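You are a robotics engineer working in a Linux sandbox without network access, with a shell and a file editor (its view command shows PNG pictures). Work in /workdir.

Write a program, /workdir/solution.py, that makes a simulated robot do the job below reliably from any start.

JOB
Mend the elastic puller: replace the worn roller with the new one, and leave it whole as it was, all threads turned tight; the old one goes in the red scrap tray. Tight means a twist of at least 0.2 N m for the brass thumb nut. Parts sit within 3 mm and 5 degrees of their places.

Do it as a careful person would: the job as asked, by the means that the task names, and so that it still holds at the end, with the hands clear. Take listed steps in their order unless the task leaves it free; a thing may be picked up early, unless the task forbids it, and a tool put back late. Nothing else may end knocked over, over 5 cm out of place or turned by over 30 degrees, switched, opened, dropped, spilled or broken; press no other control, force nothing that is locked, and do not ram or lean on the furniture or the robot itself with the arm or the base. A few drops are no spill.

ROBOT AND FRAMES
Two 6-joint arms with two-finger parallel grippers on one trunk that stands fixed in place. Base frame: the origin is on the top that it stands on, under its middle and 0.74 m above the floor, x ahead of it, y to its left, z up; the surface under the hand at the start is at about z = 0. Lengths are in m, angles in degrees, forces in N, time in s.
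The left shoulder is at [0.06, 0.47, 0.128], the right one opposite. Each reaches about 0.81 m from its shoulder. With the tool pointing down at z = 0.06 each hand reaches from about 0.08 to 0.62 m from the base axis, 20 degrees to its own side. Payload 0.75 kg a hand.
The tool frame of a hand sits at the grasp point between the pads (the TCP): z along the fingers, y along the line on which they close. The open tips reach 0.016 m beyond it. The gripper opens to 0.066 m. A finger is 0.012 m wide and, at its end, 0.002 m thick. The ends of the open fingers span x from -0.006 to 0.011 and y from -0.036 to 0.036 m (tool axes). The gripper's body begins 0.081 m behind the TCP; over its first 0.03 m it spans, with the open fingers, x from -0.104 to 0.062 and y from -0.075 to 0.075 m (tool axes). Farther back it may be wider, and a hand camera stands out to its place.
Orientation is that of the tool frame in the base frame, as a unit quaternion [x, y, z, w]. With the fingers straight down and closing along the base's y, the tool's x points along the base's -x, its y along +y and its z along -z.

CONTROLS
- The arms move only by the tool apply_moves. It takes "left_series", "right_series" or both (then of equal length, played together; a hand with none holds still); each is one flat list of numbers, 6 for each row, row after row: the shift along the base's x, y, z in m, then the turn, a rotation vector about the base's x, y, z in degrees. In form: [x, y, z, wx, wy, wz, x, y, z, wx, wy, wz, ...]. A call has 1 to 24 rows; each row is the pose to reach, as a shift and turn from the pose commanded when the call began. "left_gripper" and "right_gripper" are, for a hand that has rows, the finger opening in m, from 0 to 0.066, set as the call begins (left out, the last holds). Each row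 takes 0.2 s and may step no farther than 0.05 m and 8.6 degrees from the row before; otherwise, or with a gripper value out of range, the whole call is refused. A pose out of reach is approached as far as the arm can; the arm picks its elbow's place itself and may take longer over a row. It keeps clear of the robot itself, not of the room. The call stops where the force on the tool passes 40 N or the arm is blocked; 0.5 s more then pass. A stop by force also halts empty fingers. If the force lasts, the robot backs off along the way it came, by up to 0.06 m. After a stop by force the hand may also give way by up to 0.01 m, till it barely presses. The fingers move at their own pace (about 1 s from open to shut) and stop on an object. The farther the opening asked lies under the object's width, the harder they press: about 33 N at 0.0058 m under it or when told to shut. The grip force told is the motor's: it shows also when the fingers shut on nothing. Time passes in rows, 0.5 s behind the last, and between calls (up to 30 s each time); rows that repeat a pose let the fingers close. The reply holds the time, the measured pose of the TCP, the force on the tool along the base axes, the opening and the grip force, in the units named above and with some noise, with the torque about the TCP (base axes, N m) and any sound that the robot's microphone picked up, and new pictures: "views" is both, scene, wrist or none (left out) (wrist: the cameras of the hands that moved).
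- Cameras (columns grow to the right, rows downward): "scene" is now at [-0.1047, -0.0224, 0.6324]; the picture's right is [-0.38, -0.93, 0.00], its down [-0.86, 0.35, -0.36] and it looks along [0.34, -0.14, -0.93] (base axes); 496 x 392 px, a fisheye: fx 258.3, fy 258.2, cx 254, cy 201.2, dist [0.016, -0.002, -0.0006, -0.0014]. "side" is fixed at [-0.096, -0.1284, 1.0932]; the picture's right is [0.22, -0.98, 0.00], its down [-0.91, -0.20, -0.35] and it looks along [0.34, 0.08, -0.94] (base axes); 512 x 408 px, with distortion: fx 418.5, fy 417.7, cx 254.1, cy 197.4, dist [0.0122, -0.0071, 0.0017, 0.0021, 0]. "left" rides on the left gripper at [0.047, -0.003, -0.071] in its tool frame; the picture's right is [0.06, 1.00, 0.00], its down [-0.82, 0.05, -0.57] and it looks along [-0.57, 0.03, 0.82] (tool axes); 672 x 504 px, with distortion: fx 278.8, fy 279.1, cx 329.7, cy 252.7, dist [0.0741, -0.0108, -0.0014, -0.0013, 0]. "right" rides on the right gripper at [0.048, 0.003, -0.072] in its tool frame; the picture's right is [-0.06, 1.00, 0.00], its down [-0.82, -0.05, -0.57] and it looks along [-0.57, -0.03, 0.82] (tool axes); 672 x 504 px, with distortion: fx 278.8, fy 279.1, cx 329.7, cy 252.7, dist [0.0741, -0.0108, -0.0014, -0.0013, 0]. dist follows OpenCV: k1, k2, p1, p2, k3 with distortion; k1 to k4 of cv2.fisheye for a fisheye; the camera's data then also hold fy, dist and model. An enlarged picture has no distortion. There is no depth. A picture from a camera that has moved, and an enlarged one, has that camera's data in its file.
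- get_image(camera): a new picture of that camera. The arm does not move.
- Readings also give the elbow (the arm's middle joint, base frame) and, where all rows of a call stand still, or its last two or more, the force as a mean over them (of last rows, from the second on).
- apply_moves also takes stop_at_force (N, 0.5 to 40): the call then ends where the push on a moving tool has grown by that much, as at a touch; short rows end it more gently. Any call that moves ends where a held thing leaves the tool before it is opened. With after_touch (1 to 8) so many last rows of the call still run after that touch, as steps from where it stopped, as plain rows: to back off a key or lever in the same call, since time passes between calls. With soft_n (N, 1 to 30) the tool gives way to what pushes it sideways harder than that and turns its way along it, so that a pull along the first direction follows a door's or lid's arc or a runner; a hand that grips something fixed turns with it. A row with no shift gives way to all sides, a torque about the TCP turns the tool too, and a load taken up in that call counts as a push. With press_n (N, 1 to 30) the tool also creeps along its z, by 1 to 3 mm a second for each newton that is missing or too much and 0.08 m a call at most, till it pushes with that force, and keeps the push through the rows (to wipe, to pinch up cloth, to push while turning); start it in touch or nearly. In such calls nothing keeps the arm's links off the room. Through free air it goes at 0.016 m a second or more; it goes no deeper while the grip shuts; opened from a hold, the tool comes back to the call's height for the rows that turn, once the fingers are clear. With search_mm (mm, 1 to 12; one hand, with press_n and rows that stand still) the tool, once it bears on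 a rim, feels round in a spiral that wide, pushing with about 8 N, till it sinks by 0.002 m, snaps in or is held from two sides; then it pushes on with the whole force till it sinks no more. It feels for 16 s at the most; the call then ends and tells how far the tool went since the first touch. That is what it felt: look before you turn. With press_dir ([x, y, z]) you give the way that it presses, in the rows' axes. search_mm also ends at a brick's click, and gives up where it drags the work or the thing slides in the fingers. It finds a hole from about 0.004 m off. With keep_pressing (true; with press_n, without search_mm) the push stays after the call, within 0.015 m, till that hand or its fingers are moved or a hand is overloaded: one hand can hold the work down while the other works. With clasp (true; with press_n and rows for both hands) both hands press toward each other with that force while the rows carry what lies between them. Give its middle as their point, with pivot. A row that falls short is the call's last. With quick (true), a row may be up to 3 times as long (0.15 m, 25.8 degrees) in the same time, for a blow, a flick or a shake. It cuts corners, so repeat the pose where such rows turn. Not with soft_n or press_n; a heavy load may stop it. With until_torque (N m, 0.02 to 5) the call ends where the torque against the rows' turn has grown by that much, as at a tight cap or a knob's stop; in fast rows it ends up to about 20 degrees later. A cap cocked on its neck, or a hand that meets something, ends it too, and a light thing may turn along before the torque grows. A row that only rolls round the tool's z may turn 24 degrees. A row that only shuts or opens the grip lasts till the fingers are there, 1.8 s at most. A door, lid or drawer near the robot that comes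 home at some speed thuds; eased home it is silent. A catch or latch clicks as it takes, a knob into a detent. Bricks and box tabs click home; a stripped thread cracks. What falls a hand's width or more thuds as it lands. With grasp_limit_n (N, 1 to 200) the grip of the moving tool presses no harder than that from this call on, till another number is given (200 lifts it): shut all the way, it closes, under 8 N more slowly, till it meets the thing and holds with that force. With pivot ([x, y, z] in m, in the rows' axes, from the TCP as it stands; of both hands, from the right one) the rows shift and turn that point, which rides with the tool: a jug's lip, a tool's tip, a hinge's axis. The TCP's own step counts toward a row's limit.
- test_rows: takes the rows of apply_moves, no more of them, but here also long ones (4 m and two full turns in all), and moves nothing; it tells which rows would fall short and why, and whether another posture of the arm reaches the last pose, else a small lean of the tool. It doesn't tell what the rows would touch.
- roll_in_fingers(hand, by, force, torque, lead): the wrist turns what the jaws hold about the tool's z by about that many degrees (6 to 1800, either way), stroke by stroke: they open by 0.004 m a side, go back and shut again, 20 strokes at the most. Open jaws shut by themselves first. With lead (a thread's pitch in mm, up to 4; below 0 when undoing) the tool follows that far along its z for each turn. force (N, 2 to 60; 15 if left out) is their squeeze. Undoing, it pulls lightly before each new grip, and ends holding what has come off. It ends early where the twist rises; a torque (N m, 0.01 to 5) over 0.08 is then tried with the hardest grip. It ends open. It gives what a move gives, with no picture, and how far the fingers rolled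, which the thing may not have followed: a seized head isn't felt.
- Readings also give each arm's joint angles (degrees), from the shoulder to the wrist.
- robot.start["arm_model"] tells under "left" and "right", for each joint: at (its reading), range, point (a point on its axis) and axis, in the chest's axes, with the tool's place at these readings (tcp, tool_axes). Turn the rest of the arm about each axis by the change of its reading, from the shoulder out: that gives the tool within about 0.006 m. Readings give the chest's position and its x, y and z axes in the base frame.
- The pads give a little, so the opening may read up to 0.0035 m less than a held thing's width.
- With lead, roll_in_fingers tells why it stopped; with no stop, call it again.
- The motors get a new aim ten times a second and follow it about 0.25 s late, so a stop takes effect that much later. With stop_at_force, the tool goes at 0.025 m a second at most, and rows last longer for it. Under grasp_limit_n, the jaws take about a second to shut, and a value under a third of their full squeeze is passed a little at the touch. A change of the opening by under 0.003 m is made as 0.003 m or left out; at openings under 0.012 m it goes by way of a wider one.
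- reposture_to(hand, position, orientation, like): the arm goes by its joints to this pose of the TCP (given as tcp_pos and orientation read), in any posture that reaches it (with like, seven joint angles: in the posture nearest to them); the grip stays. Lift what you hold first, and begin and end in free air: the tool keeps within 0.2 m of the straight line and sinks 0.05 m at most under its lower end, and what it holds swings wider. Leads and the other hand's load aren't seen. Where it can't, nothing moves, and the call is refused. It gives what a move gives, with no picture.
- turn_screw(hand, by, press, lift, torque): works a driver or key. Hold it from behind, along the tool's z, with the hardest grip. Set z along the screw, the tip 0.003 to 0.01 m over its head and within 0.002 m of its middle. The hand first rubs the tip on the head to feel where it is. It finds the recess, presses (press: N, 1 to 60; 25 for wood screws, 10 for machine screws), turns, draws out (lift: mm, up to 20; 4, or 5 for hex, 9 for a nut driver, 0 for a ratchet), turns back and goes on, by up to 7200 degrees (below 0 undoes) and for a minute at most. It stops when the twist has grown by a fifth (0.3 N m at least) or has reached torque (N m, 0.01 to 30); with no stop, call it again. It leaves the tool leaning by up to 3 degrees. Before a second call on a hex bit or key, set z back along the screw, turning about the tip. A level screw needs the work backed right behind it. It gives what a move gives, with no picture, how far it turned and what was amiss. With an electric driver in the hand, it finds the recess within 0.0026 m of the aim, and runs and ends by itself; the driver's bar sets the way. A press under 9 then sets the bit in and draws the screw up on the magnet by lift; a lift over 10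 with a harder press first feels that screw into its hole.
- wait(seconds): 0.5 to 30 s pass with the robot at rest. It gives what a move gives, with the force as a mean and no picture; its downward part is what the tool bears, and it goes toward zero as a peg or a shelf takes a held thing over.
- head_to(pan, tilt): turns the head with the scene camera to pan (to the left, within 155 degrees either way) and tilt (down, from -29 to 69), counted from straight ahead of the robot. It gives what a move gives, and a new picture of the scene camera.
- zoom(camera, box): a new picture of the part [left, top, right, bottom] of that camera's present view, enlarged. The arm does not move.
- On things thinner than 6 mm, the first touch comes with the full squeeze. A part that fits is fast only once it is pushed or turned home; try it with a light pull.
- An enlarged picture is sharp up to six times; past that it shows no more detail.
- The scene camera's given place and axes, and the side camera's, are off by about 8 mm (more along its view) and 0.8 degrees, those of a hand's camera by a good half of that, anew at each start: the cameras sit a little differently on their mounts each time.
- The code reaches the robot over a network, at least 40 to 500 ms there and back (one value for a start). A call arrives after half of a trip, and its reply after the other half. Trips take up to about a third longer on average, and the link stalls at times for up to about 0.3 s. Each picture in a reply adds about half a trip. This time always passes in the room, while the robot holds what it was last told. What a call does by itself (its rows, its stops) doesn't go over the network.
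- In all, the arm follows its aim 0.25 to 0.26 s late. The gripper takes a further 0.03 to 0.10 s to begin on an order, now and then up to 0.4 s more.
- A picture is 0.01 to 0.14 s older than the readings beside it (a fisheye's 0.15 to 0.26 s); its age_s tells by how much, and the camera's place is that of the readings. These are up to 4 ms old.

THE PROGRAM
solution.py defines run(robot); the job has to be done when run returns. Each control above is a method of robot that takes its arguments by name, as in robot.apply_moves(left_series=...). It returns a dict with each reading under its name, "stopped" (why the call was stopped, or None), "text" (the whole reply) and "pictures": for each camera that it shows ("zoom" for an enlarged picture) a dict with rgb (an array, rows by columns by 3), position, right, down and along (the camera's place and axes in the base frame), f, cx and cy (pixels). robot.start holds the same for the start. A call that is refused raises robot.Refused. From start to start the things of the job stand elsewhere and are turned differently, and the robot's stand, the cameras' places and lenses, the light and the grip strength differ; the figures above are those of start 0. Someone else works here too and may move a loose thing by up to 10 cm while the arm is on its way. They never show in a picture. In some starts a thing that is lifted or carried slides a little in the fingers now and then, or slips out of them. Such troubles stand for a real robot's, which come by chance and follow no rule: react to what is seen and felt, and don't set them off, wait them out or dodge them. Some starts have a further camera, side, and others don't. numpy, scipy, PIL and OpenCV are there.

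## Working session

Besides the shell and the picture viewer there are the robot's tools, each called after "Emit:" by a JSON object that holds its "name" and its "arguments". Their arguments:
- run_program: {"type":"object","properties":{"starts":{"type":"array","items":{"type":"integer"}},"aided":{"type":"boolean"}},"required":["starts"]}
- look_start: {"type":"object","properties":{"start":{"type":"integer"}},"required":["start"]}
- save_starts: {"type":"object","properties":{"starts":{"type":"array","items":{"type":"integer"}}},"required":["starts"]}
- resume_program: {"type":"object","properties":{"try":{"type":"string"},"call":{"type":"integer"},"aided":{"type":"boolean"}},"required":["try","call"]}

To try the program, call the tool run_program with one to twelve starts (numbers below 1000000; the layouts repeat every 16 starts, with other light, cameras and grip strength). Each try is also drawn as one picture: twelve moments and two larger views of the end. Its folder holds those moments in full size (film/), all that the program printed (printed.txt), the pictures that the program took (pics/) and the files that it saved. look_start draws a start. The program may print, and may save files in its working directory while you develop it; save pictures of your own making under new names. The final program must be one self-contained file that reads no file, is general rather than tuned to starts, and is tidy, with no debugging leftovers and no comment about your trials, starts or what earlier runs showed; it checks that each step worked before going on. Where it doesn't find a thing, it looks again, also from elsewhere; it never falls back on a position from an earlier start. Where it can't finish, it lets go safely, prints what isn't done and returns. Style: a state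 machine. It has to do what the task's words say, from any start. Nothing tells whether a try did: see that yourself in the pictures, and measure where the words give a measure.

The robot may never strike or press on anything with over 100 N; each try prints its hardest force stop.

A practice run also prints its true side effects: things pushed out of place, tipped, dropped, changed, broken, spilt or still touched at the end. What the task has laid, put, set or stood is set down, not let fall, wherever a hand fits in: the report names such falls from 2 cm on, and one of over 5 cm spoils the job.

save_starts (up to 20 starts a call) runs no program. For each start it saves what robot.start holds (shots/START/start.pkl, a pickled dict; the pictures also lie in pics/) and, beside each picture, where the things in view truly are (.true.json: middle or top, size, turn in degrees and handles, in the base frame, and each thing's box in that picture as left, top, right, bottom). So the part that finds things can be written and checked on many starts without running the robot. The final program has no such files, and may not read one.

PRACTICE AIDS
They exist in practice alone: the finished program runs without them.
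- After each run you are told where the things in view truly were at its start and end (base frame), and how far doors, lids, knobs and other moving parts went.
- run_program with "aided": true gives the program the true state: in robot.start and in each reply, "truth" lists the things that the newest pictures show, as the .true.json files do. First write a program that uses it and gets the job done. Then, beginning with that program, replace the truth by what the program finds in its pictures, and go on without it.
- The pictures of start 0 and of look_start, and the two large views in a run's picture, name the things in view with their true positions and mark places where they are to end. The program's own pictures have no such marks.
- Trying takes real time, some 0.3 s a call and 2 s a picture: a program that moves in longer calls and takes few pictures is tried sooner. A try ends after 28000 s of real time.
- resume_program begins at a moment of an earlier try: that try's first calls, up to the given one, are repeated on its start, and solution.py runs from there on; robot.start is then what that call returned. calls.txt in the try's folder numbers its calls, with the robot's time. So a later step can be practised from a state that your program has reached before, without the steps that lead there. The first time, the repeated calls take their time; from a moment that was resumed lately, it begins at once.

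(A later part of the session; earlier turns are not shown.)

```bash
cd /workdir; cat src/30_vision.py
```

```text
# ---------------------------------------------------------------- pictures

class View:
    """One picture with its lens, and its camera's pose as the robot tells it."""

    def __init__(self, picture):
        self.rgb = picture["rgb"]
        self.height, self.width = self.rgb.shape[:2]
        self.focal = np.array([picture["f"], picture.get("fy", picture["f"])], float)
        self.centre = np.array([picture["cx"], picture["cy"]], float)
        self.fisheye = picture.get("model") == "fisheye"
        self.dist = np.array(picture.get("dist", np.zeros(5)), float)
        axes = np.c_[picture["right"], picture["down"], picture["along"]]
        self.told = pose(np.array(picture["position"]) * 1000, Rotation.from_matrix(axes).as_matrix())
        self.smooth = cv2.GaussianBlur(self.rgb.astype(np.float32), (0, 0), 0.6)
        self.tone = np.log(self.smooth + 120)

    def project(self, points):
        """Pixels of points that are given in the camera's frame."""
        points = np.atleast_2d(points)
        depth = np.maximum(points[:, 2], 1e-3)
        x, y = points[:, 0] / depth, points[:, 1] / depth
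        r2 = x * x + y * y
        if self.fisheye:
            r = np.sqrt(r2) + 1e-12
            angle = np.arctan(r)
            scale = angle * (1 + sum(k * angle ** (2 * i + 2) for i, k in enumerate(self.dist[:4]))) / r
            return np.c_[x * scale, y * scale] * self.focal + self.centre
        k1, k2, p1, p2, k3 = self.dist
        r2 = np.minimum(r2, 4.0)
        scale = 1 + r2 * (k1 + r2 * (k2 + r2 * k3))
        return np.c_[x * scale + 2 * p1 * x * y + p2 * (r2 + 2 * x * x),
                     y * scale + p1 * (r2 + 2 * y * y) + 2 * p2 * x * y] * self.focal + self.centre

    def rays(self, pixels):
        """Lines of sight, in the camera's frame, through these pixels."""
        pixels = np.asarray(pixels, float).reshape(-1, 1, 2)
        lens = np.array([[self.focal[0], 0, self.centre[0]], [0, self.focal[1], self.centre[1]], [0, 0, 1]])
        undo = cv2.fisheye.undistortPoints if self.fisheye else cv2.undistortPoints
        flat = undo(pixels, lens, self.dist[:4] if self.fisheye else self.dist).reshape(-1, 2)
        return np.c_[flat, np.ones(len(flat))]

    def on_level(self, camera, pixels, z):
        """Where these pixels lie if they show something at height z."""
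        rays = self.rays(pixels) @ camera[:3, :3].T
        return camera[:3, 3] + rays * ((z - camera[2, 3]) / np.minimum(rays[:, 2:], -1e-3))

    def shows(self, pixels, border=3):
        return ((pixels >= border) & (pixels <= [self.width - 1 - border, self.height - 1 - border])).all(-1)

    @staticmethod
    def sample(image, pixels):
        pixels = pixels.astype(np.float32)
        return cv2.remap(image, pixels[..., 0], pixels[..., 1], cv2.INTER_LINEAR, borderMode=cv2.BORDER_REPLICATE)


class Outline:
    """The edges of a shape that a view should show, with their pixels and normals."""

    def __init__(self, view, shape, seen, covers=()):
        eye = inv(seen)[:3, 3]
        points, tangents, numbers = shape.outline(eye)
        ahead = carry(seen, points)
        pixels = view.project(ahead)
        along = view.project(carry(seen, points + 0.05 * tangents)) - pixels
        stretch = norm(along, axis=1) + 1e-12
        along /= stretch[:, None]
        keep = view.shows(pixels, 5) & (ahead[:, 2] > 25) & (stretch * ahead[:, 2] > 0.012 * view.focal[0])
        keep[keep] = ~shape.hides(eye, points[keep], -0.15)
        for cover, where, margin in covers:
            back = inv(where)
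            keep[keep] = ~cover.hides(back[:3, 3], carry(back, ahead[keep]), margin)
        index = np.flatnonzero(keep)
        crowded = np.zeros(len(points), bool)
        if len(index):
            a, b = index[cKDTree(pixels[index]).query_pairs(3.0, output_type="ndarray")].T
            twins = (numbers[a] != numbers[b]) & (np.abs((along[a] * along[b]).sum(1)) > 0.8)
            crowded[a[twins]] = crowded[b[twins]] = True
        self.index, self.numbers, self.crowded = index, numbers[index], crowded[index]
        self.points, self.pixels, self.along = points[index], pixels[index], along[index]
        self.normals = self.along[:, ::-1] * [1, -1]

    def contour(self, view, shape, seen):
        """Which of the points have the background on one side."""
        back = inv(seen)
        beside = [carry(back, 2000 * view.rays(self.pixels + side * self.normals)) for side in (-2, 2)]
        return ~(shape.hides(back[:3, 3], beside[0], 0) & shape.hides(back[:3, 3], beside[1], 0))

    def match(self, view, reach):
        """For each point: how far along its normal the likeliest edge lies, and how clear it is (0 to 1)."""
        steps = np.arange(-reach - 1.5, reach + 1.51, 0.5)
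        spots = self.pixels[:, None] + steps[None, :, None] * self.normals[:, None]
        profile = sum(view.sample(view.tone, spots + side * self.along[:, None]) for side in (-1.2, 0, 1.2)) / 3
        slope = norm(profile[:, 3:] - profile[:, :-3], axis=2)
        where = (steps[3:] + steps[:-3])[1:-1] / 2
        left, middle, right = slope[:, :-2], slope[:, 1:-1], slope[:, 2:]
        merit = np.sqrt(middle) * (middle >= left) * (middle > right) * np.exp(-0.7 * (where / reach) ** 2)
        rows, best = np.arange(len(merit)), merit.argmax(1)
        left, middle, right = left[rows, best], middle[rows, best], right[rows, best]
        offset = where[best] + (0.25 * (left - right) / np.minimum(left - 2 * middle + right, -1e-6)).clip(-0.3, 0.3)
        return offset, ((middle - 0.025) / 0.05).clip(0, 1) * (merit[rows, best] > 0)


class Fit:
    """Fits a shape's pose in the camera's frame (`seen`) to the edges of a view.

    `share` is the part of the expected edges that was found, `info` what the picture alone tells of the pose.
    """

    def __init__(self, view, shape, guess, prior, covers=(), reaches=(7, 4, 2.5, 1.5), begin=None):
        self.seen = guess if begin is None else begin
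        self.share, self.count, self.info = 0.0, 0.0, np.zeros((6, 6))
        self.enough = 0.42 if shape.plain else 0.6
        for reach in reaches:
            outline = Outline(view, shape, self.seen, covers)
            if len(outline.points) < 12:
                self.share = self.count = 0.0
                return
            offset, clear = outline.match(view, reach)
            found = outline.pixels + offset[:, None] * outline.normals
            weight = clear * np.where(outline.crowded, 0.15, 1.0) / (0.7 + 0.15 * reach) ** 2
            for scale in (1.0, 0.7, 0.45, 0.3):
                miss = self.miss(view, outline, found, self.seen)
                slopes = np.array([(self.miss(view, outline, found, moved(self.seen, 1e-4 * e)) - miss) / 1e-4
                                   for e in np.eye(6)]).T
                trust = weight / (1 + (miss / (scale * reach + 0.15)) ** 2) ** 2
                self.info = slopes.T @ (slopes * trust[:, None])
                pull = prior @ motion_to(self.seen, guess) - slopes.T @ (trust * miss)
                self.seen = moved(self.seen, np.linalg.solve(self.info + prior, pull))
        self.outline, self.found = outline, found
        self.hits = clear * (np.abs(self.miss(view, outline, found, self.seen)) < 0.9)
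        sure = outline.contour(view, shape, self.seen) if shape.plain else np.ones(len(clear), bool)
        self.count, self.share = self.hits.sum(), self.hits[sure].sum() / max(sure.sum(), 12)

    @property
    def sound(self):
        return self.share > self.enough

    @staticmethod
    def miss(view, outline, found, seen):
        return ((view.project(carry(seen, outline.points)) - found) * outline.normals).sum(1)


def likely_poses(view, shape, guesses, radius, covers, count):
    """Slides the expected outlines up to `radius` pixels over the view; gives the poses where they suit best."""
    soft = cv2.GaussianBlur(view.tone, (0, 0), 1.2)
    gx, gy = (cv2.Sobel(soft, cv2.CV_32F, *order) / 8 for order in ((1, 0), (0, 1)))
    xx, xy, yy = (gx * gx).sum(2), (gx * gy).sum(2), (gy * gy).sum(2)
    power = xx + yy + 1e-9
    clear = ((np.sqrt(power) - 0.008) / 0.035).clip(0, 1) / power
    maps = [np.pad(cv2.GaussianBlur(m * clear, (0, 0), 1.2), radius) for m in (xx - yy, 2 * xy)]
    size, ranked = 2 * radius + 1, []
    for guess in guesses:
        outline = Outline(view, shape, guess, covers)
        if len(outline.points) < 12:
            continue
        score = np.zeros((size, size), np.float32)
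        for (u, v), (nx, ny) in zip(outline.pixels.round().astype(int), outline.normals):
            score += (nx * nx - ny * ny) * maps[0][v:v + size, u:u + size] + 2 * nx * ny * maps[1][v:v + size, u:u + size]
        middle = carry(guess, outline.points).mean(0)
        for _ in range(count):
            _, merit, _, (u, v) = cv2.minMaxLoc(score)
            cv2.circle(score, (u, v), 5, -1e6, -1)
            ray = view.rays(view.project(middle) + [u - radius, v - radius])[0]
            ranked.append((merit, pose(turn=rot(np.cross(middle / norm(middle), ray / norm(ray)))) @ guess))
    return [seen for _, seen in sorted(ranked, key=lambda pair: -pair[0])[:count]]


def search(view, shape, guess, prior, radius, covers=(), count=3, motions=(np.zeros(6),)):
    """The best fit of a shape whose place in the view is known only to `radius` pixels and one of these motions."""
    begins = likely_poses(view, shape, [moved(guess, motion) for motion in motions], radius, covers, count)
    fits = [Fit(view, shape, guess, prior, covers, (9, 6, 4, 2.5, 1.5), begin) for begin in begins or [guess]]
    return max(fits, key=lambda fit: fit.count)


def spins(angles):
    return [np.r_[0, 0, 0, 0, 0, angle * DEG] for angle in angles]


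def strongest_shift(view, shape, guess, reach, step):
    """The pose, shifted by up to `reach` mm along each axis, at which a shape's outline has the most contrast."""
    outline, soft = Outline(view, shape, guess), cv2.GaussianBlur(view.tone.mean(2), (0, 0), 1.5)
    steps = np.arange(-reach, reach + 0.1, step)
    shifts = np.array(np.meshgrid(steps, steps, steps)).reshape(3, -1).T
    points = carry(guess, outline.points) + shifts[:, None]
    pixels = view.project(points.reshape(-1, 3)).reshape(len(shifts), -1, 2)
    contrast = view.sample(soft, pixels + 2.5 * outline.normals) - view.sample(soft, pixels - 2.5 * outline.normals)
    merit = sum(np.abs(contrast[:, outline.numbers == number].mean(1)) for number in set(outline.numbers))
    return pose(shifts[merit.argmax()]) @ guess
```

```bash
cd /workdir; cat src/40_arm.py src/50_scene.py
```

```text
# ---------------------------------------------------------------- the arm

class Setback(Exception):
    """A step did not work as planned."""


class Chain:
    """The right arm's joints, as the robot describes them."""

    JOINTS = [0, 1, 3, 4, 5, 6]

    def __init__(self, start):
        model, chest = start["arm_model"]["right"], np.array(start["chest position"])
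        self.home = np.array(model["at"])[self.JOINTS] * DEG
        self.limits = np.array(model["range"])[self.JOINTS] * DEG
        self.points = (np.array(model["point"])[self.JOINTS] + chest) * 1000
        axes = np.array(model["axis"])[self.JOINTS]
        self.axes = axes / norm(axes, axis=1)[:, None]
        self.tool = pose((model["tcp"] + chest) * 1000, Rotation.from_matrix(np.transpose(model["tool_axes"])).as_matrix())
        self.axes[5] = self.tool[:3, 2] * np.sign(self.axes[5] @ self.tool[:3, 2])
        self.points[5] = self.tool[:3, 3]
        self.wrist = carry(inv(self.tool), self.points[4])
        self.stretch = norm(self.points[2] - self.points[1]) + norm(self.points[4] - self.points[2])

    def spare(self, tool):
        """How much farther the wrist could get from the shoulder."""
        return self.stretch - norm(carry(tool, self.wrist) - self.points[1])

    def forward(self, joints):
        """The tool's pose and the Jacobian."""
        link, axes, points = np.eye(4), [], []
        for axis, point, angle in zip(self.axes, self.points, joints - self.home):
            axes.append(link[:3, :3] @ axis)
            points.append(carry(link, point))
            turn = rot(axis * angle)
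            link = link @ pose(point - turn @ point, turn)
        tool = link @ self.tool
        return tool, np.vstack([np.cross(axes, tool[:3, 3] - points).T, np.transpose(axes)])

    def inverse(self, goal, joints):
        for _ in range(40):
            tool, jacobian = self.forward(joints)
            step = np.linalg.lstsq(jacobian, np.r_[(goal - tool)[:3, 3], rotvec(goal[:3, :3] @ tool[:3, :3].T)], None)[0]
            joints = joints + step / max(1.0, np.abs(step).max() / 0.4)
            if np.abs(step).max() < 1e-4:
                return joints
        raise Setback("a pose is out of the arm's reach")


class Calibration:
    """Kalman filter for what the readings leave out: joint offsets, sag, the camera's seat and the base's place."""

    UNITS = np.r_[[DEG] * 8, [1] * 3, [DEG] * 3, [1] * 3, [DEG] * 3]
    DOUBT = np.r_[1, 0.7, 0.7, 3.5, 3.5, 4, 0.15, 0.15, [6] * 3, [0.6] * 3, 15, 15, 2, 0.1, 0.1, 3]
    DRIFT = np.r_[[0.003] * 3, [0.008] * 3, [0] * 8, [0.03] * 3, [0] * 3]

    def __init__(self, chain, seat, base):
        self.chain, self.told_seat, self.told_base = chain, seat, base
        self.errors, self.doubt = np.zeros(20), np.diag((self.DOUBT * self.UNITS) ** 2)

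    def seat(self, errors=None):
        errors = self.errors if errors is None else errors
        return pose(self.told_seat[:3, 3] + errors[8:11], rot(errors[11:14]) @ self.told_seat[:3, :3])

    def base(self, errors=None):
        errors = self.errors if errors is None else errors
        return pose(errors[14:17], rot(errors[17:20])) @ self.told_base

    def offsets(self, joints, errors):
        levers = -self.chain.forward(joints)[1][2, 1:3]
        return errors[:6] + np.r_[0, errors[6:8] * (levers / [430, 330] - 1), 0, 0, 0]

    def tool(self, joints, errors=None):
        """Where the tool truly is in the world at these joint readings."""
        errors = self.errors if errors is None else errors
        return self.base(errors) @ self.chain.forward(joints + self.offsets(joints, errors))[0]

    def joints(self, tool, near):
        """The joint readings at which the tool truly has this pose."""
        true = self.chain.inverse(inv(self.base()) @ tool, near + self.errors[:6])
        return true - self.offsets(true - self.errors[:6], self.errors)

    def slopes(self, predict):
        now = predict(self.errors)
        return now, np.array([motion_to(now, predict(self.errors + 1e-3 * unit * e)) / (1e-3 * unit)
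                              for unit, e in zip(self.UNITS, np.eye(20))]).T

    def expect(self, predict, noise):
        """A pose that the filter predicts, and its information matrix."""
        now, slopes = self.slopes(predict)
        return now, np.linalg.inv(4 * (slopes @ self.doubt @ slopes.T + noise))

    def learn(self, predict, fit, noise):
        before = self.errors
        self.doubt = self.doubt + np.diag((self.DRIFT * self.UNITS) ** 2)
        noise = noise + np.linalg.inv(fit.info + spread(100, 30))
        for _ in range(3):
            now, slopes = self.slopes(predict)
            gain = self.doubt @ slopes.T @ np.linalg.inv(slopes @ self.doubt @ slopes.T + noise)
            self.errors = before + gain @ (motion_to(now, fit.seen) + slopes @ (self.errors - before))
        self.doubt = self.doubt - gain @ slopes @ self.doubt
        self.doubt = (self.doubt + self.doubt.T) / 2


class Hand:
    """Moves the right hand to true poses in spite of the joints' friction.

    A joint that turns trails its aim by its `band` and rests `bias` off it; both are learnt from free moves.
    """

    BAND = np.array([0.28, 0.65, 0.38, 0.16, 0.16, 0.3]) * DEG
    SPARE = 12.0
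    SHAKE = [1.5, -1.4, 1.3, -1.2, 1.1, -1.0, 0.9, -0.8]

    def __init__(self, robot):
        self.robot, self.chain = robot, Chain(robot.start)
        seat = inv(self.told_tool(robot.start)) @ View(robot.start["pictures"]["right"]).told
        self.calibration = Calibration(self.chain, seat, np.eye(4))
        self.bias, self.band = np.zeros(6), self.BAND.copy()
        self.doubt = np.tile(np.diag([0.6, 0.08]) ** 2 * DEG ** 2, (6, 1, 1))
        self.note(robot.start)
        self.aim = self.joints

    @staticmethod
    def told_tool(reply):
        return pose(np.array(reply["right_tcp_pos"]) * 1000, Rotation.from_quat(reply["right_orientation"]).as_matrix())

    @property
    def tool(self):
        return self.calibration.tool(self.joints)

    @property
    def width(self):
        return self.reply["right_width"] * 1000

    @property
    def twist(self):
        """The torque that resists a clockwise turn, with the wrist's friction in it."""
        return self.reply["right_torque"][2]

    @property
    def push(self):
        return self.reply["right_ft_force"][2]

    def holds(self):
        return self.width > 5 and self.reply["right_finger_force"] > 5

    def heard(self, sound):
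        return any(line.startswith("heard") and sound in line for line in self.reply["text"].splitlines())

    def note(self, reply):
        self.reply = reply
        self.joints = self.chain.inverse(self.told_tool(reply), np.array(reply["right_joint angles"])[Chain.JOINTS] * DEG)
        return reply

    def call(self, control, **arguments):
        try:
            return self.note(getattr(self.robot, control)(**arguments))
        except self.robot.Refused as refusal:
            raise Setback(f"{control} was refused: {refusal}") from refusal

    def lose_aim(self):
        """After the robot has steered by itself, all that is known of its aim is that it is near the tool."""
        self.aim = self.joints - self.bias
        self.doubt[:, 0, 0] += (2 * self.BAND) ** 2

    def send(self, aims, width=None, **options):
        """Plays a list of joint aims as rows; tells whether they ran to their end."""
        if width is not None:
            options["right_gripper"] = float(np.clip(width, 0, WIDE_OPEN)) / 1000
        rows = []
        for before, aim in zip([self.aim, *aims], aims):
            step = self.chain.forward((before + aim) / 2)[1] @ (aim - before)
            most = 16 if np.abs(aim - before)[:5].max() < 1e-9 else 8
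            count = int(max(1, np.ceil(norm(step[:3]) / 45), np.ceil(norm(step[3:]) / (most * DEG))))
            rows += [before + (aim - before) * (i + 1) / count for i in range(count)]
        while rows:
            origin, series = self.chain.forward(self.aim)[0], []
            for aim in rows[:24]:
                if np.abs(aim - self.aim).sum() > 170 * DEG and series:
                    break
                row = self.chain.forward(aim)[0]
                series += [*(row - origin)[:3, 3] / 1000, *rotvec(row[:3, :3] @ origin[:3, :3].T) / DEG]
            self.call("apply_moves", right_series=[round(float(v), 6) for v in series], **options)
            self.aim, rows = rows[len(series) // 6 - 1], rows[len(series) // 6:]
            if self.reply["stopped"]:
                self.lose_aim()
                return False
        return True

    def take_aim(self):
        """In free air: sets the robot's own aim to a pose that is known exactly."""
        tool = self.chain.forward(self.aim)[0]
        like = [float(a) for a in np.insert(self.aim, 2, 0) / DEG]
        self.call("reposture_to", hand="right", position=(tool[:3, 3] / 1000).tolist(), like=like,
                  orientation=Rotation.from_matrix(tool[:3, :3]).as_quat().tolist())

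    def roll(self, angle, **options):
        """Turns the last joint alone, to this reading."""
        return self.send([np.r_[self.aim[:5], angle * DEG]], **options)

    def spare(self, tool):
        return self.chain.spare(inv(self.calibration.base()) @ tool)

    def last_joint(self, tool):
        """About what the last joint reads at this pose, in degrees."""
        def reading(frame):
            wrist = carry(inv(self.calibration.base()) @ frame, self.chain.wrist) - self.chain.points[1]
            return np.arctan2(wrist[1], wrist[0]) / DEG - yaw_of(frame)
        return wrap(self.joints[5] / DEG + reading(tool) - reading(self.tool))

    def reaches(self, tool):
        return self.spare(tool) > self.SPARE and abs(self.last_joint(tool)) < 160

    def route(self, corners, step):
        """Joint readings along straight lines through these poses; the lines dip where they leave the arm's reach."""
        route, here, last = [self.joints], self.tool, self.joints[5] / DEG
        for corner in corners:
            shift, spin = (corner - here)[:3, 3], yaw_of(corner) - yaw_of(here)
            lean = rotvec(corner[:3, :3] @ (rot(UP * spin * DEG) @ here[:3, :3]).T)
            roll = self.last_joint(corner) - last
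            spin = wrap(spin + roll) - roll
            count = int(max(1, np.ceil(norm(shift) / step), np.ceil((abs(spin) + norm(lean) / DEG) / 6.5)))
            for share in np.arange(1, count + 1) / count:
                tool = pose(here[:3, 3] + share * shift, rot(share * lean) @ rot(UP * share * spin * DEG) @ here[:3, :3])
                while self.spare(tool) < self.SPARE - 3 and tool[2, 3] > 60:
                    tool = raised(tool, -1)
                route.append(self.calibration.joints(tool, route[-1]))
            here, last = corner, last + roll
        return np.array(route)

    def drive(self, route, free=True, least=0.03 * DEG, **options):
        """Follows a route of joint readings with each turning joint aimed ahead by its band, and ends unstrained."""
        begin, way, aims = self.joints, np.zeros(6), []
        for before, joints in zip(route, route[1:]):
            way = np.where(np.abs(joints - before) > least, np.sign(joints - before), way)
            aims.append(joints - self.bias + way * self.band)
        if not self.send(aims + [aims[-1]] * 2 + [route[-1] - self.bias], **options):
            return False
        self.doubt[:, 0, 0] += (0.02 * np.abs(route[-1] - begin).max()) ** 2 + (0.01 * DEG) ** 2
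        for j in np.flatnonzero(way) if free else []:
            miss, slope = self.joints[j] - route[-1][j], np.array([1, -way[j]])
            gain = self.doubt[j] @ slope / (slope @ self.doubt[j] @ slope + (0.12 * DEG) ** 2)
            self.bias[j] += gain[0] * miss
            self.band[j] = np.clip(self.band[j] + gain[1] * miss, 0.4 * self.BAND[j], 2 * self.BAND[j])
            self.doubt[j] -= np.outer(gain, slope @ self.doubt[j])
        return True

    def glide(self, *corners, step=25.0, free=True, **options):
        if not self.drive(self.route(corners, step), free, **options):
            raise Setback("a move was stopped: " + str(self.reply["stopped"]))

    def shake(self, wiggle=0.0):
        """A dying tremor about the aim, which frees the joints from their friction; the wrist may wiggle with it."""
        aim, tremor = self.aim, self.band * [1, 1, -1, 1, -1, 1]
        rolls = wiggle * np.sin(np.arange(1, len(self.SHAKE) + 1) * 2 * np.pi / len(self.SHAKE))
        return self.send([aim + size * tremor + np.eye(6)[5] * roll for size, roll in zip(self.SHAKE, rolls)] + [aim])

    def settle(self):
        """In free air: finds out anew where the joints rest."""
        self.shake()
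        self.bias = self.joints - self.aim
        self.doubt[:, 0, :] = self.doubt[:, :, 0] = 0
        self.doubt[:, 0, 0] = (0.15 * DEG) ** 2

    def go(self, goal, across=1.0, upward=1.5, turn=0.7, point=(0, 0, 0), step=25.0, tries=12):
        """Goes to a pose in free air and corrects until a point of the tool meets it within these mm and degrees."""
        for _ in range(tries + 1):
            tool = self.tool
            miss = np.r_[carry(goal, point) - carry(tool, point), rotvec(goal[:3, :3] @ tool[:3, :3].T)]
            if norm(miss[:2]) < across and abs(miss[2]) < upward and norm(miss[3:]) < turn * DEG:
                return True
            if norm(miss[:3]) > 5 or norm(miss[3:]) > 2 * DEG:
                self.glide(goal, step=step)
            else:
                self.nudge(miss, [across, across, upward, *[turn * DEG] * 3], point)
        return False

    def nudge(self, motion, leeway, point, free=True):
        """A small motion of a point of the tool, in the world's axes, by as few joints as the leeway allows."""
        turn = self.calibration.base()[:3, :3]
        jacobian = self.chain.forward(self.joints + self.calibration.errors[:6])[1]
        shifts, turns = turn @ jacobian[:3], turn @ jacobian[3:]
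        shifts = shifts + np.cross(turns.T, self.tool[:3, :3] @ np.asarray(point, float)).T
        leeway = np.array(leeway)
        steps = self.fewest_turns(np.vstack([shifts, turns]) / leeway[:, None], motion / leeway)
        if not self.drive(np.array([self.joints, self.joints + steps]), free, least=1e-6):
            raise Setback("a move was stopped: " + str(self.reply["stopped"]))

    @staticmethod
    def fewest_turns(jacobian, miss):
        """Joint steps that mend a miss; as each joint that turns adds scatter, as few as will do."""
        best, cost = np.zeros(6), np.inf
        for pick in range(1, 64):
            used = [j for j in range(6) if pick >> j & 1]
            steps = np.linalg.lstsq(jacobian[:, used], miss, None)[0]
            total = norm(jacobian[:, used] @ steps - miss) ** 2 + 0.3 * norm(jacobian[:, used] * 0.08 * DEG) ** 2
            if total < cost:
                best, cost = np.zeros(6), total
                best[used] = steps
        return best

    def grip(self, width, limit=200.0):
< truncated lines 304-307 >
...s told place is a second reading of the joints."""
        view = View(self.robot.get_image(camera="right")["pictures"]["right"])
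        again = self.chain.inverse(view.told @ inv(self.calibration.told_seat), self.joints)
        self.joints = 0.3 * self.joints + 0.7 * again
        return view


# ---------------------------------------------------------------- finding things by their colour

HUES = {"red": (5, 24, 0.35, 9), "orange": (-45, 18, 0.45, 9), "brown": (-35, 25, 0.2, -0.3),
        "yellow": (-82, 18, 0.4, 9), "blue": (140, 35, 0.3, 9)}
BENCH_TO_GREY = np.array([0.10, 0.125, 0.0])


def tints(view):
    """For each pixel the logarithms of red over green, of blue over green, and of green."""
    levels = np.log(cv2.GaussianBlur(view.smooth, (0, 0), 0.8) + 10)
    return np.dstack([levels[..., 0] - levels[..., 1], levels[..., 2] - levels[..., 1], levels[..., 1]])


def bench_tint(views):
    """The commonest greenish tint in the part of these views that the fingers leave free."""
    samples = np.vstack([tints(view)[:view.height // 3:3, ::3].reshape(-1, 3) for view in views])
    green = (-samples[:, :2].mean(1)).clip(0.01, 0.15)
    counts, reds, blues = np.histogram2d(*samples[:, :2].T, 120, [(-0.6, 0.6)] * 2, weights=green ** 2)
    red, blue = np.unravel_index(cv2.GaussianBlur(counts, (0, 0), 1.5).argmax(), counts.shape)
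    return np.median(samples[norm(samples[:, :2] - [reds[red], blues[blue]], axis=1) < 0.04], axis=0)


def coloured(tint, colour):
    """Which of these tints, taken relative to the bench's, are of a colour."""
    if colour == "bench":
        return (tint[..., :2].mean(-1) < 0.04) & (np.abs(tint[..., 0] - tint[..., 1]) < 0.16) & (tint[..., 2] > -1.3)
    red, blue, light = np.moveaxis(tint - BENCH_TO_GREY, -1, 0)
    strength = np.hypot(red, blue)
    if colour == "white":
        return (strength < 0.1) & (light > -0.4)
    if colour == "black":
        return (strength < 0.16) & (red + blue > -0.12) & (light < -0.3)
    hue, leeway, least, lightest = HUES[colour]
    return (np.abs(wrap(np.arctan2(blue, red) / DEG - hue)) < leeway) & (strength > least) & (light < lightest)


def level_grid(xs, ys, z, cell):
    """Points of a level grid; its rows run along x and its columns along y."""
    x, y = np.meshgrid(np.arange(*xs, cell), np.arange(*ys, cell), indexing="ij")
    return np.dstack([x, y, 0 * x + z]).astype(float)


def within(points, half):
    """Which points lie over a disc or, where `half` has two sizes, over a rectangle."""
    if half[0] == half[1]:
        return norm(points[..., :2], axis=-1) <= half[0]
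    return (np.abs(points[..., :2]) <= half).all(-1)


def footprint(half, yaw, cell, size):
    span = (-size * cell, size * cell + 0.1)
    return within(level_grid(span, span, 0, cell) @ rot(UP * yaw * DEG), half).astype(np.float32)


def likely_places(mask, cell, half, count):
    """Where a mask fills a footprint and not its surroundings: a list of (merit, row, column, yaw)."""
    half, merits = np.array(half, float), []
    size, yaws = int((norm(half) + 19) / cell), [0] if half[0] == half[1] else range(-90, 90, 6)
    for yaw in yaws:
        inner = footprint(half, yaw, cell, size)
        outer = footprint(half + 13, yaw, cell, size) - footprint(half + 5, yaw, cell, size)
        kernel = inner / inner.sum() - 0.6 * outer / outer.sum()
        merits.append(cv2.filter2D(mask.astype(np.float32), -1, kernel, borderType=cv2.BORDER_CONSTANT))
    best, turn, places = np.max(merits, 0), np.argmax(merits, 0), []
    for _ in range(count):
        _, merit, _, (column, row) = cv2.minMaxLoc(best)
        places.append((merit, row, column, yaws[turn[row, column]]))
        cv2.circle(best, (column, row), int(half.max() / cell) + 2, -1, -1)
    return places


def puller_guesses(view, puller):
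    """Poses in the base frame where a view from the head shows something like the puller, the likeliest first."""
    grid = level_grid((60, 600), (-500, 300), 113, 3)
    pixels = view.project(carry(inv(view.told), grid.reshape(-1, 3))).reshape(*grid.shape[:2], 2)
    colours = view.sample(view.smooth, pixels) + 20
    blue = ((np.log(colours[..., 2] / colours[..., 0]) - 0.3) / 0.5).clip(0, 1) * view.shows(pixels)
    fits = [search(view, puller, inv(view.told) @ upright(*grid[row, column, :2], 0, yaw + flip), spread([15, 15, 8], [1, 1, 6]), 6)
            for merit, row, column, yaw in likely_places(blue, 3, (13, 45), 3) if merit > 0.15 for flip in (0, 180)]
    places = [view.told @ fit.seen for fit in sorted(fits, key=lambda fit: -fit.share) if fit.share > 0.5]
    return [upright(*place[:2, 3], 0, yaw_of(place)) for place in places]


# ---------------------------------------------------------------- what is known of the bench

class Scene:
    """The puller, its parts, the tray, and a map of the bench round them.

    Its views are those of the hand's camera, with their `camera` pose in the world and the hand's `covers`.
    """

    CELL, XS, YS = 3.0, (-420, 330), (-450, 360)
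    GAP = 28.0

    def __init__(self):
        self.frame, self.parts, self.built = frame_shape(), make_parts(), {}
        self.tray = Thing("scrap tray", tray_shape(), "red", (54.7, 45), 30, 180)
        self.grid = level_grid(self.XS, self.YS, 0, self.CELL)
        self.bare, self.heights = np.zeros(self.grid.shape[:2], bool), np.zeros(self.grid.shape[:2])
        self.robot, self.tint = Shape(), None

    def puller(self, but=None):
        """The frame with the parts that are on it."""
        fitted = tuple(part.fitted and part is not but for part in self.parts)
        if fitted not in self.built:
            shape = self.frame
            for part in (part for part, on in zip(self.parts, fitted) if on):
                shape = shape.plus(part.shape, part.home[:3, 3])
            self.built[fitted] = shape
        return self.built[fitted]

    def loose(self, but=None):
        """The things that lie about at known places."""
        things = [self.tray] + [part for part in self.parts if not part.fitted]
        return [thing for thing in things if thing.pose is not None and thing is not but]

    def covers(self, view, but):
        world = inv(view.camera)
        others = [(thing.shape, world @ thing.pose, 0.0) for thing in self.loose(but)]
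        return view.covers + [(self.puller(but), world, 0.0)] + others

    def in_tray(self, place, margin=0.0):
        return self.tray.pose is not None and within(carry(inv(self.tray.pose), place[:3, 3]), self.tray.half - margin)

    def footprints(self, margin, but=None):
        taken = within(self.grid + [9, 0, 0], np.array([43, 94]) + margin)
        for thing in self.loose(but):
            taken |= within(carry(inv(thing.pose), self.grid), thing.half + margin)
        return taken

    def tints_at(self, view, z, covers=None):
        """A view's tints, relative to the bench's, laid out on the map at height z; and where they count."""
        small = self.grid[::2, ::2].reshape(-1, 3) + UP * z
        ahead = carry(inv(view.camera), small)
        open_ = view.shows(view.project(ahead)) & (ahead[:, 2] > 0.55 * norm(ahead, axis=1))
        for cover, where, margin in covers or view.covers + [(self.puller(), inv(view.camera), 1.0)]:
            back = inv(where)
            open_[open_] = ~cover.hides(back[:3, 3], carry(back, ahead[open_]), margin)
        open_ = open_.reshape(self.grid[::2, ::2].shape[:2]).repeat(2, 0).repeat(2, 1)
        pixels = view.project(carry(inv(view.camera), self.grid.reshape(-1, 3) + UP * z))
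        return view.sample(tints(view), pixels.reshape(*open_.shape, 2)) - self.tint, open_

    def chart(self, views):
        """Maps where the bench is bare. Tape counts as bare."""
        self.tint = bench_tint(views) if self.tint is None else self.tint
        self.bare[:] = False
        for view in views:
            tint, open_ = self.tints_at(view, 0)
            flat = (open_ & (coloured(tint, "bench") | coloured(tint, "yellow"))).astype(np.uint8)
            flat = cv2.morphologyEx(cv2.medianBlur(flat, 3), cv2.MORPH_CLOSE, np.ones((3, 3)))
            self.bare |= cv2.morphologyEx(flat, cv2.MORPH_OPEN, np.ones((5, 5))) > 0
        _, labels, sizes, _ = cv2.connectedComponentsWithStats((self.bare | self.footprints(10)).astype(np.uint8))
        self.bare &= sizes[labels, cv2.CC_STAT_AREA] > 1000

    def raise_heights(self):
        """What is neither bare nor known is taken to rise steeply from its rim, as a leaning leaflet does."""
        strange = ~(self.bare | self.footprints(14))
        depth = cv2.distanceTransform(strange.astype(np.uint8), cv2.DIST_L2, 3) * self.CELL
        self.heights = (2.0 * depth).clip(0, 270)

    def cell_of(self, points):
        index = ((points[..., :2] - [self.XS[0], self.YS[0]]) / self.CELL).round().astype(int)
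        return tuple(np.moveaxis(index.clip(0, np.array(self.bare.shape) - 1), -1, 0))

    def clearance(self, points, but=None):
        """How near these points come to anything but the bench."""
        gaps = [self.puller(but).distance(points).min(), self.robot.distance(points).min()]
        gaps += [thing.shape.distance(carry(inv(thing.pose), points)).min() for thing in self.loose(but)]
        heights = self.heights[self.cell_of(points)]
        return min(*gaps, np.where(heights > 12, 0.45 * (points[:, 2] - heights), 99).min())

    def locate(self, thing, view, guess, shift, radius, tilt=0.7, spin=2.0):
        """Fits a thing near a guessed pose; gives its pose in the world and the fit."""
        seen, prior = inv(view.camera) @ guess, spread(shift, [tilt, tilt, spin])
        turns = np.arange(-spin, spin + 0.1, 6) if thing.period and spin > 5 else [0]
        fit = search(view, thing.shape, seen, prior, radius, self.covers(view, thing), 3, spins(turns))
        return view.camera @ fit.seen, fit

    def stands_free(self, thing, place):
        """Whether a thing could be at this place: in no other thing, and with bench or known things round it."""
        for other in self.loose(thing):
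            if other is not self.tray and within(carry(inv(other.pose), place[:3, 3]), other.half + 4):
                return False
        local = carry(inv(place), self.grid)
        rim = within(local, thing.half + 24) & ~within(local, thing.half + 12)
        return (self.bare | self.footprints(6, thing))[rim].mean() > 0.4

    def sightings(self, thing, view):
        """Places where a view shows a thing standing on the bench or in the tray: a list of (merit, pose)."""
        tint, open_ = self.tints_at(view, thing.height * (0.6 if thing is self.tray else 0.9))
        found = []
        for merit, row, column, yaw in likely_places(coloured(tint, thing.colour) & open_, self.CELL, thing.half, 4):
            guess = upright(*self.grid[row, column, :2], 0, yaw)
            if merit < 0.25 or not self.stands_free(thing, guess):
                continue
            if thing is not self.tray and self.in_tray(guess):
                guess = raised(guess, TRAY_FLOOR)
            for turn in (0, 90) if thing is self.tray else (0,):
                place, fit = self.locate(thing, view, guess @ upright(0, 0, 0, turn), (8, 8, 0.7), 10,
                                         spin=45 if thing.period == 90 else 6)
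                if fit.share > 0.55 and fit.count > 30:
                    found.append((fit.share * fit.count ** 0.25 * merit ** 0.5, upright(*place[:2, 3], guess[2, 3], yaw_of(place))))
        return found

    def find(self, things, views):
        """Maps the bench and finds these things on it; gives those that no view shows."""
        for thing in things:
            thing.pose = None
        self.chart(views)
        for thing in things:
            sightings = [sighting for view in views for sighting in self.sightings(thing, view)]
            if sightings:
                thing.pose = max(sightings, key=lambda sighting: sighting[0])[1]
        self.raise_heights()
        self.tell_apart([thing for thing in things if thing.pose is not None])
        return [thing for thing in things if thing.pose is None]

    @staticmethod
    def tell_apart(things):
        """Of two things or two ends that look alike, each is taken to be the one that has moved least."""
        def way(thing, other):
            return norm((thing.left_at - other.pose)[:3, 3])

        for a, b in combinations(things, 2):
            if a.colour == b.colour and way(a, b) + way(b, a) < way(a, a) + way(b, b):
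                a.pose, b.pose = b.pose, a.pose
        for thing in things:
            if thing.period == 180 and abs(wrap(yaw_of(thing.pose) - yaw_of(thing.left_at))) > 90:
                thing.pose = thing.pose @ upright(0, 0, 0, 180)

    def lift_of(self, part, view):
        """How high over its place a view shows a part on its pin; None if it does not show it there."""
        turns = range(-45, 45, 15) if part.period == 90 else [0]
        motions = [np.r_[0, 0, lift, 0, 0, turn * DEG] for lift in np.arange(0, part.pin_top - part.home[2, 3] + 2, 4) for turn in turns]
        prior = spread((0.6, 0.6, 30), (0.7, 0.7, 40 if part.period == 90 else 3))
        fit = search(view, part.shape, inv(view.camera) @ part.home, prior, 3, self.covers(view, part), 5, motions)
        place = inv(part.home) @ view.camera @ fit.seen
        return place[2, 3] if fit.share > 0.6 and norm(place[:2, 3]) < 2.5 and place[2, 3] > -2 else None

    def is_clear(self, view, part, place):
        """Whether a view shows bare bench round a place; the map takes note of what is not."""
        tint, open_ = self.tints_at(view, 0, [(shape, where, 4.0) for shape, where, _ in self.covers(view, part)])
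        spot = open_ & within(carry(inv(place), self.grid), part.half + 16)
        taken = (spot & ~coloured(tint, "bench") & ~coloured(tint, "yellow")).astype(np.uint8)
        taken = cv2.morphologyEx(taken, cv2.MORPH_OPEN, np.ones((3, 3))) > 0
        self.bare &= ~taken
        return not taken.any()

    def tray_places(self):
        shifts = sorted(((x, y) for x in (0, -12, 12, -24, 24) for y in (0, -12, 12)), key=norm)
        return [self.tray.pose @ pose((x, y, TRAY_FLOOR)) for x, y in shifts]

    def parking_places(self, part):
        """Poses at which a part would stand free on the bench, the nearest to the puller first."""
        taken = (~self.bare | self.footprints(0, part)).astype(np.float32)
        size, places = int((norm(part.half) + 1.5 * self.GAP) / self.CELL), []
        for yaw in (0, 90) if part.period == 180 else (0,):
            kernel = footprint(part.half + self.GAP, yaw, self.CELL, size)
            free = cv2.filter2D(taken, -1, kernel, borderType=cv2.BORDER_REPLICATE) < 3
            places += [(x, y, yaw) for x, y, _ in self.grid[::4, ::4][free[::4, ::4]]]
        places.sort(key=lambda place: np.hypot(*place[:2]) + 1.5 * max(place[0] + 20, 0) + 1.5 * max(place[1] - 40, 0))
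        return [upright(x, y, 0, yaw) for x, y, yaw in places]
```

```bash
cd /workdir; sed -n 298,313p src/40_arm.py; sed -n 1,340p src/60_job.py
```

```text
            if total < cost:
                best, cost = np.zeros(6), total
                best[used] = steps
        return best

    def grip(self, width, limit=200.0):
        self.send([self.aim] * 3, width, grasp_limit_n=limit)

    def look(self):
        """A new picture of the hand's camera. Its told place is a second reading of the joints."""
        view = View(self.robot.get_image(camera="right")["pictures"]["right"])
        again = self.chain.inverse(view.told @ inv(self.calibration.told_seat), self.joints)
        self.joints = 0.3 * self.joints + 0.7 * again
        return view


# ---------------------------------------------------------------- the job

def noise_at(point, shift=0.15, turn=0.04):
    """Scatter of the world's pose as the camera sees it, from a hand that is at this point."""
    lever = np.eye(6)
    lever[:3, 3:] = np.cross(np.eye(3), point)
    return lever @ np.linalg.inv(spread(shift, turn)) @ lever.T


def at_height(frame, z):
    return raised(frame, z - frame[2, 3])


class Job:
    """A state machine: each state does one step, checks it, and returns the next state."""

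    PATIENCE, MOST_CHOICES = 20, 120
    CRUISE = 182.0
    STROKE = 150.0
    TWIST = 0.35
    SEATED = 2.0
    LEANS = (0, 15, 30)
    ANY_TURN = np.arange(-180, 180, 15)
    LEFT_REST = np.array([0.30, 0.47, 0.33])
    HEAD_TURNS = [(-20, 62), (5, 55), (-45, 55), (-20, 42)]
    CALIBRATION_POSES = [(0, 0, 205, 60), (0, -60, 190, 100), (0, 40, 190, 0), (0, 0, 185, -50), (0, 0, 180, 180)]
    STATIONS = [[(150, -190, 0), (220, -80, 0), (320, -130, 0), (410, -220, 0), (330, -330, 90), (200, -260, 90), (260, -90, 90)],
                [(190, -60, 90), (300, -110, 140), (400, -200, 140), (420, -380, 90), (270, -330, 0), (170, -230, -60), (200, -90, -60)]]

    def __init__(self, robot):
        self.robot, self.hand, self.scene = robot, Hand(robot), Scene()
        self.wheel, *self.nuts, self.bridge, self.flange, self.worn, self.new = self.scene.parts
        self.order = [self.new, self.flange, self.bridge, *self.nuts, self.wheel]
        self.keyed = {self.new: (0, 90, 180, 270), self.bridge: (0,)}
        self.part, self.hold, self.grasped = None, None, None
        self.guesses, self.calibrated, self.choices, self.setbacks = [], False, 0, 0
        self.state = self.park_left_arm

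    def run(self):
        while self.state:
            self.step()

    def step(self):
        try:
            self.state = self.state()
        except (Setback, np.linalg.LinAlgError) as setback:
            print(f"{self.state.__name__}: {setback}")
            self.setbacks += 1
            if self.state in (self.give_up, self.withdraw):
                self.state = self.report
            else:
                self.state = self.recover if self.setbacks <= self.PATIENCE else self.give_up

    # ------------------------------------------------------------ looking

    def look(self, radius=0, motions=spins([0])):
        """Takes a picture from the hand and refines the calibration on the puller, if that is in view."""
        hand, calibration = self.hand, self.hand.calibration
        view = hand.look()
        tool = inv(calibration.seat())
        view.fingers = [(finger_bulk(hand.width), tool, 1.5)]
        view.covers = view.fingers + ([] if self.hold is None else [(self.part.shape, tool @ self.hold, 2.0)])

        def world(errors):
            return inv(calibration.tool(hand.joints, errors) @ calibration.seat(errors))

        noise, puller = noise_at(hand.tool[:3, 3]), self.scene.puller()
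        guess, prior = calibration.expect(world, noise)
        if radius:
            view.fit = search(view, puller, guess, prior, radius, view.covers, 4, motions)
        else:
            view.fit = Fit(view, puller, guess, prior, view.covers)
        if view.fit.share > 0.6 and view.fit.count > 80:
            calibration.learn(world, view.fit, noise)
        view.camera = hand.tool @ calibration.seat()
        return view

    def look_at_fingers(self):
        """Finds how the camera sits on the hand."""
        hand, calibration = self.hand, self.hand.calibration
        view, shape, noise = hand.look(), finger_shape(hand.width), np.linalg.inv(spread(0.1, 0.1))

        def tool(errors):
            return inv(calibration.seat(errors))

        guess, prior = calibration.expect(tool, noise)
        fit = Fit(view, shape, guess, prior, (), (5, 3, 2, 1.5), strongest_shift(view, shape, guess, 18, 1.5))
        if fit.share > 0.85:
            calibration.learn(tool, fit, noise)
        return fit.share > 0.85

    def look_at_held(self):
        """Measures how the part sits in the fingers, where it may have slid or swung about the line between the pads."""
        view, part, seat = self.look(), self.part, self.hand.calibration.seat()
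        guess, axes = inv(seat) @ self.grasped, np.kron(np.eye(2), self.grasped[:3, :3])
        fit = search(view, part.shape, guess, spread((1.5, 1.5, 0.5), (0.5, 0.5, 3)), 8, view.fingers)
        for most in (24, 60):
            slides = [axes.T @ np.r_[0, 0, z, 0, swing * DEG, 0] for z in (-4, 0, 4, 8) for swing in range(-most, most + 1, 6)]
            prior = axes.T @ spread((8, 0.7, 8), (0.7, 0.6 * most, 3)) @ axes
            slid = search(view, part.shape, guess, prior, 45, view.fingers, 4, slides)
            best = slid if slid.count > 1.1 * fit.count + 4 else fit
            if best.sound and self.hand.holds():
                self.hold = seat @ best.seen
                self.grasped = self.hold if best is slid else self.grasped
                return view
        raise Setback(f"the {part.name} was not seen in the fingers")

    def sight(self, thing, view, radius):
        """Finds a loose thing anew near the place where it was."""
        seen, fit = self.scene.locate(thing, view, thing.pose, (5, 5, 0.7), radius, spin=45 if thing.period == 90 else 6)
        if not fit.sound:
            thing.pose = None
            raise Setback(f"the {thing.name} is not where it was")
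        thing.pose = upright(*seen[:2, 3], thing.pose[2, 3], yaw_of(seen))

    def look_at_pin(self, part):
        """Notes whether a part is on its pin and how high it sits there, from two sides if need be."""
        for yaw in (40, 140):
            self.travel(hand_down(*part.home[:2, 3], 185, yaw))
            lift = self.scene.lift_of(part, self.look(8))
            if lift is not None:
                break
        part.fitted, part.lift = lift is not None, max(lift or 0.0, 0.0)
        part.fast = part.fast and part.fitted and part.lift < self.SEATED

    # ------------------------------------------------------------ planning

    def room(self, tool, part):
        """How clear of everything else the open hand is at this pose and on its way up from it."""
        if not self.hand.reaches(tool):
            return -99.0
        skin = hand_points(part.opening)
        points = carry(tool, skin)
        way_up = np.vstack([points + UP * rise for rise in (0, 8, 20, 40, 70, 110)])
        return min(self.scene.clearance(way_up, part), points[skin[:, 2] < -40, 2].min() - 5)

    def roomiest(self, tools, rooms, least):
        """The number of the tool pose with the most room and the least turning; None if it has less than `least`."""
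        turns = np.array([abs(self.hand.last_joint(tool) - 30) for tool in tools])
        best = np.argmax(np.where(np.greater(rooms, least), np.minimum(rooms, 12) - 0.02 * turns, -99))
        return best if rooms[best] > least else None

    def plan_grasp(self, part, place):
        """The tool pose for gripping a part at a place: upright if there is room, and if it can be, fit for putting it on."""
        yaws = yaw_of(place) + (np.array([-90, 90]) if part is self.bridge else self.ANY_TURN)
        for lean in self.LEANS:
            tools = [part.grasp_at(place, yaw, side * lean) for yaw in yaws for side in ((-1, 1) if lean else (1,))]
            rooms = [self.room(tool, part) for tool in tools]
            if part in self.keyed and not lean:
                later = [max(self.room(part.home @ upright(0, 0, 0, turn) @ inv(place) @ tool, part)
                             for turn in self.keyed[part]) for tool in tools]
                rooms = np.minimum(rooms, np.maximum(2 * np.array(later), 2.6))
            best = self.roomiest(tools, rooms, 2.5)
            if best is not None:
                return tools[best]
        raise Setback(f"there is no room to grip the {part.name}")

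    def plan_placing(self, place, turns, least):
        """The pose for the held part at a place, with that one of the turns that gives the hand room; None if none does."""
        places = [place @ upright(0, 0, 0, turn) for turn in turns]
        tools = [place @ inv(self.hold) for place in places]
        best = self.roomiest(tools, [self.room(tool, self.part) for tool in tools], least)
        return None if best is None else places[best]

    def plan_setting_down(self):
        """A place for the held part: the tray for the worn roller, a free spot of the bench for any other."""
        scene, part = self.scene, self.part
        spots = scene.tray_places() if part is self.worn else scene.parking_places(part)[:600:5]
        for least in (10.0, 4.0):
            for spot in spots:
                place = self.plan_placing(spot, (0, 180) if part is self.bridge else self.ANY_TURN, least)
                if place is not None:
                    return place
        scene.tray.pose = None
        raise Setback(f"there is no room to set the {part.name} down")

    def sits_well(self):
        """Whether the held part can be fitted as it is held. A nut has to lie on the wrist's axis."""
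        part, hold = self.part, self.hold
        lean, depth = 180 - tilt_of(hold), hold[2, 3] - part.grasp[1]
        if part in self.nuts:
            return lean < 2.0 and abs(hold[0, 3]) < 1.8 and -3 < depth < 5
        return lean < 6.0 and abs(hold[0, 3] - part.grasp[0]) < 6 and -2 < depth < 6

    # ------------------------------------------------------------ moving

    def travel(self, goal, height=CRUISE):
        """Goes up, across and down. Near the mast the hand does not turn."""
        mast, corners = self.hand.calibration.base()[:2, 3], []
        for end in (self.hand.tool, goal):
            top = at_height(end, max(height, end[2, 3]))
            out = top[:2, 3] - mast
            corners.append([top, pose((*(mast + out * max(1, 200 / norm(out))), top[2, 3]), top[:3, :3])])
        self.hand.glide(*corners[0], *corners[1][::-1], goal, step=35)

    def rise(self, height=CRUISE - 10):
        self.hand.glide(at_height(self.hand.tool, max(height, self.hand.tool[2, 3])), step=8)

    def slide(self, goal, leg=8.0):
        """Moves along a pin or towards a surface in short legs, wiggling where it is held up; tells whether it arrived."""
        hand, lead = self.hand, 0.0
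        begin, end = hand.tool[2, 3], goal[2, 3]
        for z in np.linspace(begin, end, int(np.ceil(abs(end - begin) / leg)) + 1)[1:]:
            for wiggle in (0, 0, 1.5, 3, 6):
                hand.glide(at_height(goal, z + lead), step=4, free=False)
                if wiggle:
                    hand.shake(wiggle * DEG)
                lag = z - hand.tool[2, 3]
                if abs(lag) < 3:
                    break
                lead = np.clip(lead + 0.6 * lag, -4, 4)
            else:
                return False
        return True

    def close_on(self, part, place):
        """Shuts the fingers and checks by their opening that the part is between them."""
        hand = self.hand
        hand.grip(0)
        if not -4.5 < hand.width - part.width < 1.5:
            raise Setback(f"the fingers missed the {part.name}")
        self.hold = inv(hand.tool) @ place
        self.hold[1, 3] = 0
        self.grasped = self.hold

    def let_go(self):
        self.hold = None
        self.hand.grip(self.part.opening)

    def underside(self):
        return (self.hand.tool @ self.hold)[2, 3]

    def comes_along(self):
        """Pulls lightly at the gripped part and tells whether it is free."""
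        hand = self.hand
        aim, tool = hand.aim, hand.tool
        for pull in (7, 10):
            hand.send([aim + hand.calibration.joints(raised(tool, pull), hand.joints) - hand.joints] * 2)
            rise = hand.tool[2, 3] - tool[2, 3]
            if rise > 2.0:
                return True
            if rise < 1.3:
                break
        hand.send([aim])
        return False

    def pull_wheel(self):
        hand = self.hand
        begin = hand.tool
        for rise in range(6, 40, 3):
            hand.glide(raised(begin, rise), step=5, free=False)
            if hand.tool[2, 3] > begin[2, 3] + 6:
                return
        raise Setback("the hand wheel does not come off")

    def press(self, goal, most):
        """Aims ever deeper below a pose until something snaps, the hand passes that pose or it pushes with `most` N."""
        hand, snapped = self.hand, False
        for depth in range(0, 45, 2):
            whole = hand.drive(hand.route([raised(goal, -depth)], 5), free=False)
            snapped = hand.heard("snap")
            if snapped or not whole or hand.push > most or hand.tool[2, 3] < goal[2, 3] - 2.5:
                break
        hand.glide(hand.tool, free=False)
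        return snapped

    def grip_nut(self, angle):
        """Turns the open hand to this angle of its last joint, centres it round the nut on its stud and grips it."""
        hand, part = self.hand, self.part
        place = raised(part.home, part.lift)
        hand.roll(angle)
        hand.go(hand_down(*place[:2, 3], place[2, 3] + part.grasp[1], yaw_of(hand.tool)), 0.5, 0.8, step=8)
        self.close_on(part, place)

    def unscrew(self):
        hand, part = self.hand, self.part
        for _ in range(16):
            self.grip_nut(self.STROKE)
            hand.roll(-self.STROKE)
            part.lift = min(part.lift + STROKE_LEAD, STUD_TOP - part.home[2, 3])
            if self.comes_along():
                return
            self.let_go()
        raise Setback(f"the {part.name} does not come off")

    def turn_home(self, drags):
        """Turns the gripped nut in short steps until it is tight or the stroke is used up; gives the highest twist.

        `drags` collects the readings of the wrist's friction alone.
        """
        hand, twist, past = self.hand, 0.0, 0
        while hand.aim[5] < self.STROKE * DEG and twist < self.TWIST and past < 10:
            hand.roll(hand.aim[5] / DEG + (3 if past else 10))
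            reading = hand.twist - np.median(drags)
            if reading > 0.08 or twist > 0.15:
                twist, past = max(twist, reading), past + 1
            else:
                past = 0
                drags.append(hand.twist)
        return twist

    def line_up(self, place):
        """Brings the held part's hole just over its pin."""
        hand, part = self.hand, self.part
        for height, leeway in ((10, 1.5), (2.5, 0.35)):
            self.look_at_held()
            if not self.sits_well():
                raise Setback(f"the {part.name} has slid in the fingers")
            over = at_height(place, part.pin_top + height)
            hand.go(over @ inv(self.hold), leeway, 2 * leeway, 0.6, self.hold[:3, 3], step=8, tries=20)

    def dip(self, depth):
        """Lowers the lined-up part to this depth under the top of its pin, with as little sway as can be."""
        sink = self.underside() - self.part.pin_top + depth
        self.hand.nudge(np.r_[0, 0, -sink, 0, 0, 0], [0.15, 0.15, 1, 3 * DEG, 3 * DEG, DEG], self.hold[:3, 3], free=False)

    # ------------------------------------------------------------ states: finding things

    def park_left_arm(self):
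        """The left hand is not needed; it waits on its own side."""
        place = np.array(self.hand.reply["left_tcp_pos"])
        if place[1] < 0.35:
            way = self.LEFT_REST - place
            rows = [[*way[:2] * share, way[2] * min(1, 4 * share), 0, 0, 0] for share in np.linspace(0, 1, 25)[1:]]
            reply = self.hand.call("apply_moves", left_series=np.ravel(rows).tolist())
            if reply["left_tcp_pos"][1] < 0.35:
                raise Setback("the left hand did not get out of the way")
        return self.find_puller

    def find_puller(self):
        """Looks for the puller from the head."""
        for pan, tilt in self.HEAD_TURNS:
            if self.guesses:
                break
            picture = self.hand.call("head_to", pan=pan + 3 * (self.setbacks % 4), tilt=tilt)["pictures"]["scene"]
            self.guesses = puller_guesses(View(picture), self.scene.puller())
        if not self.guesses:
            self.hand.glide(self.hand.calibration.base() @ hand_down(300, -470, 320, 0))
            raise Setback("the puller was not found")
        return self.calibrate
```

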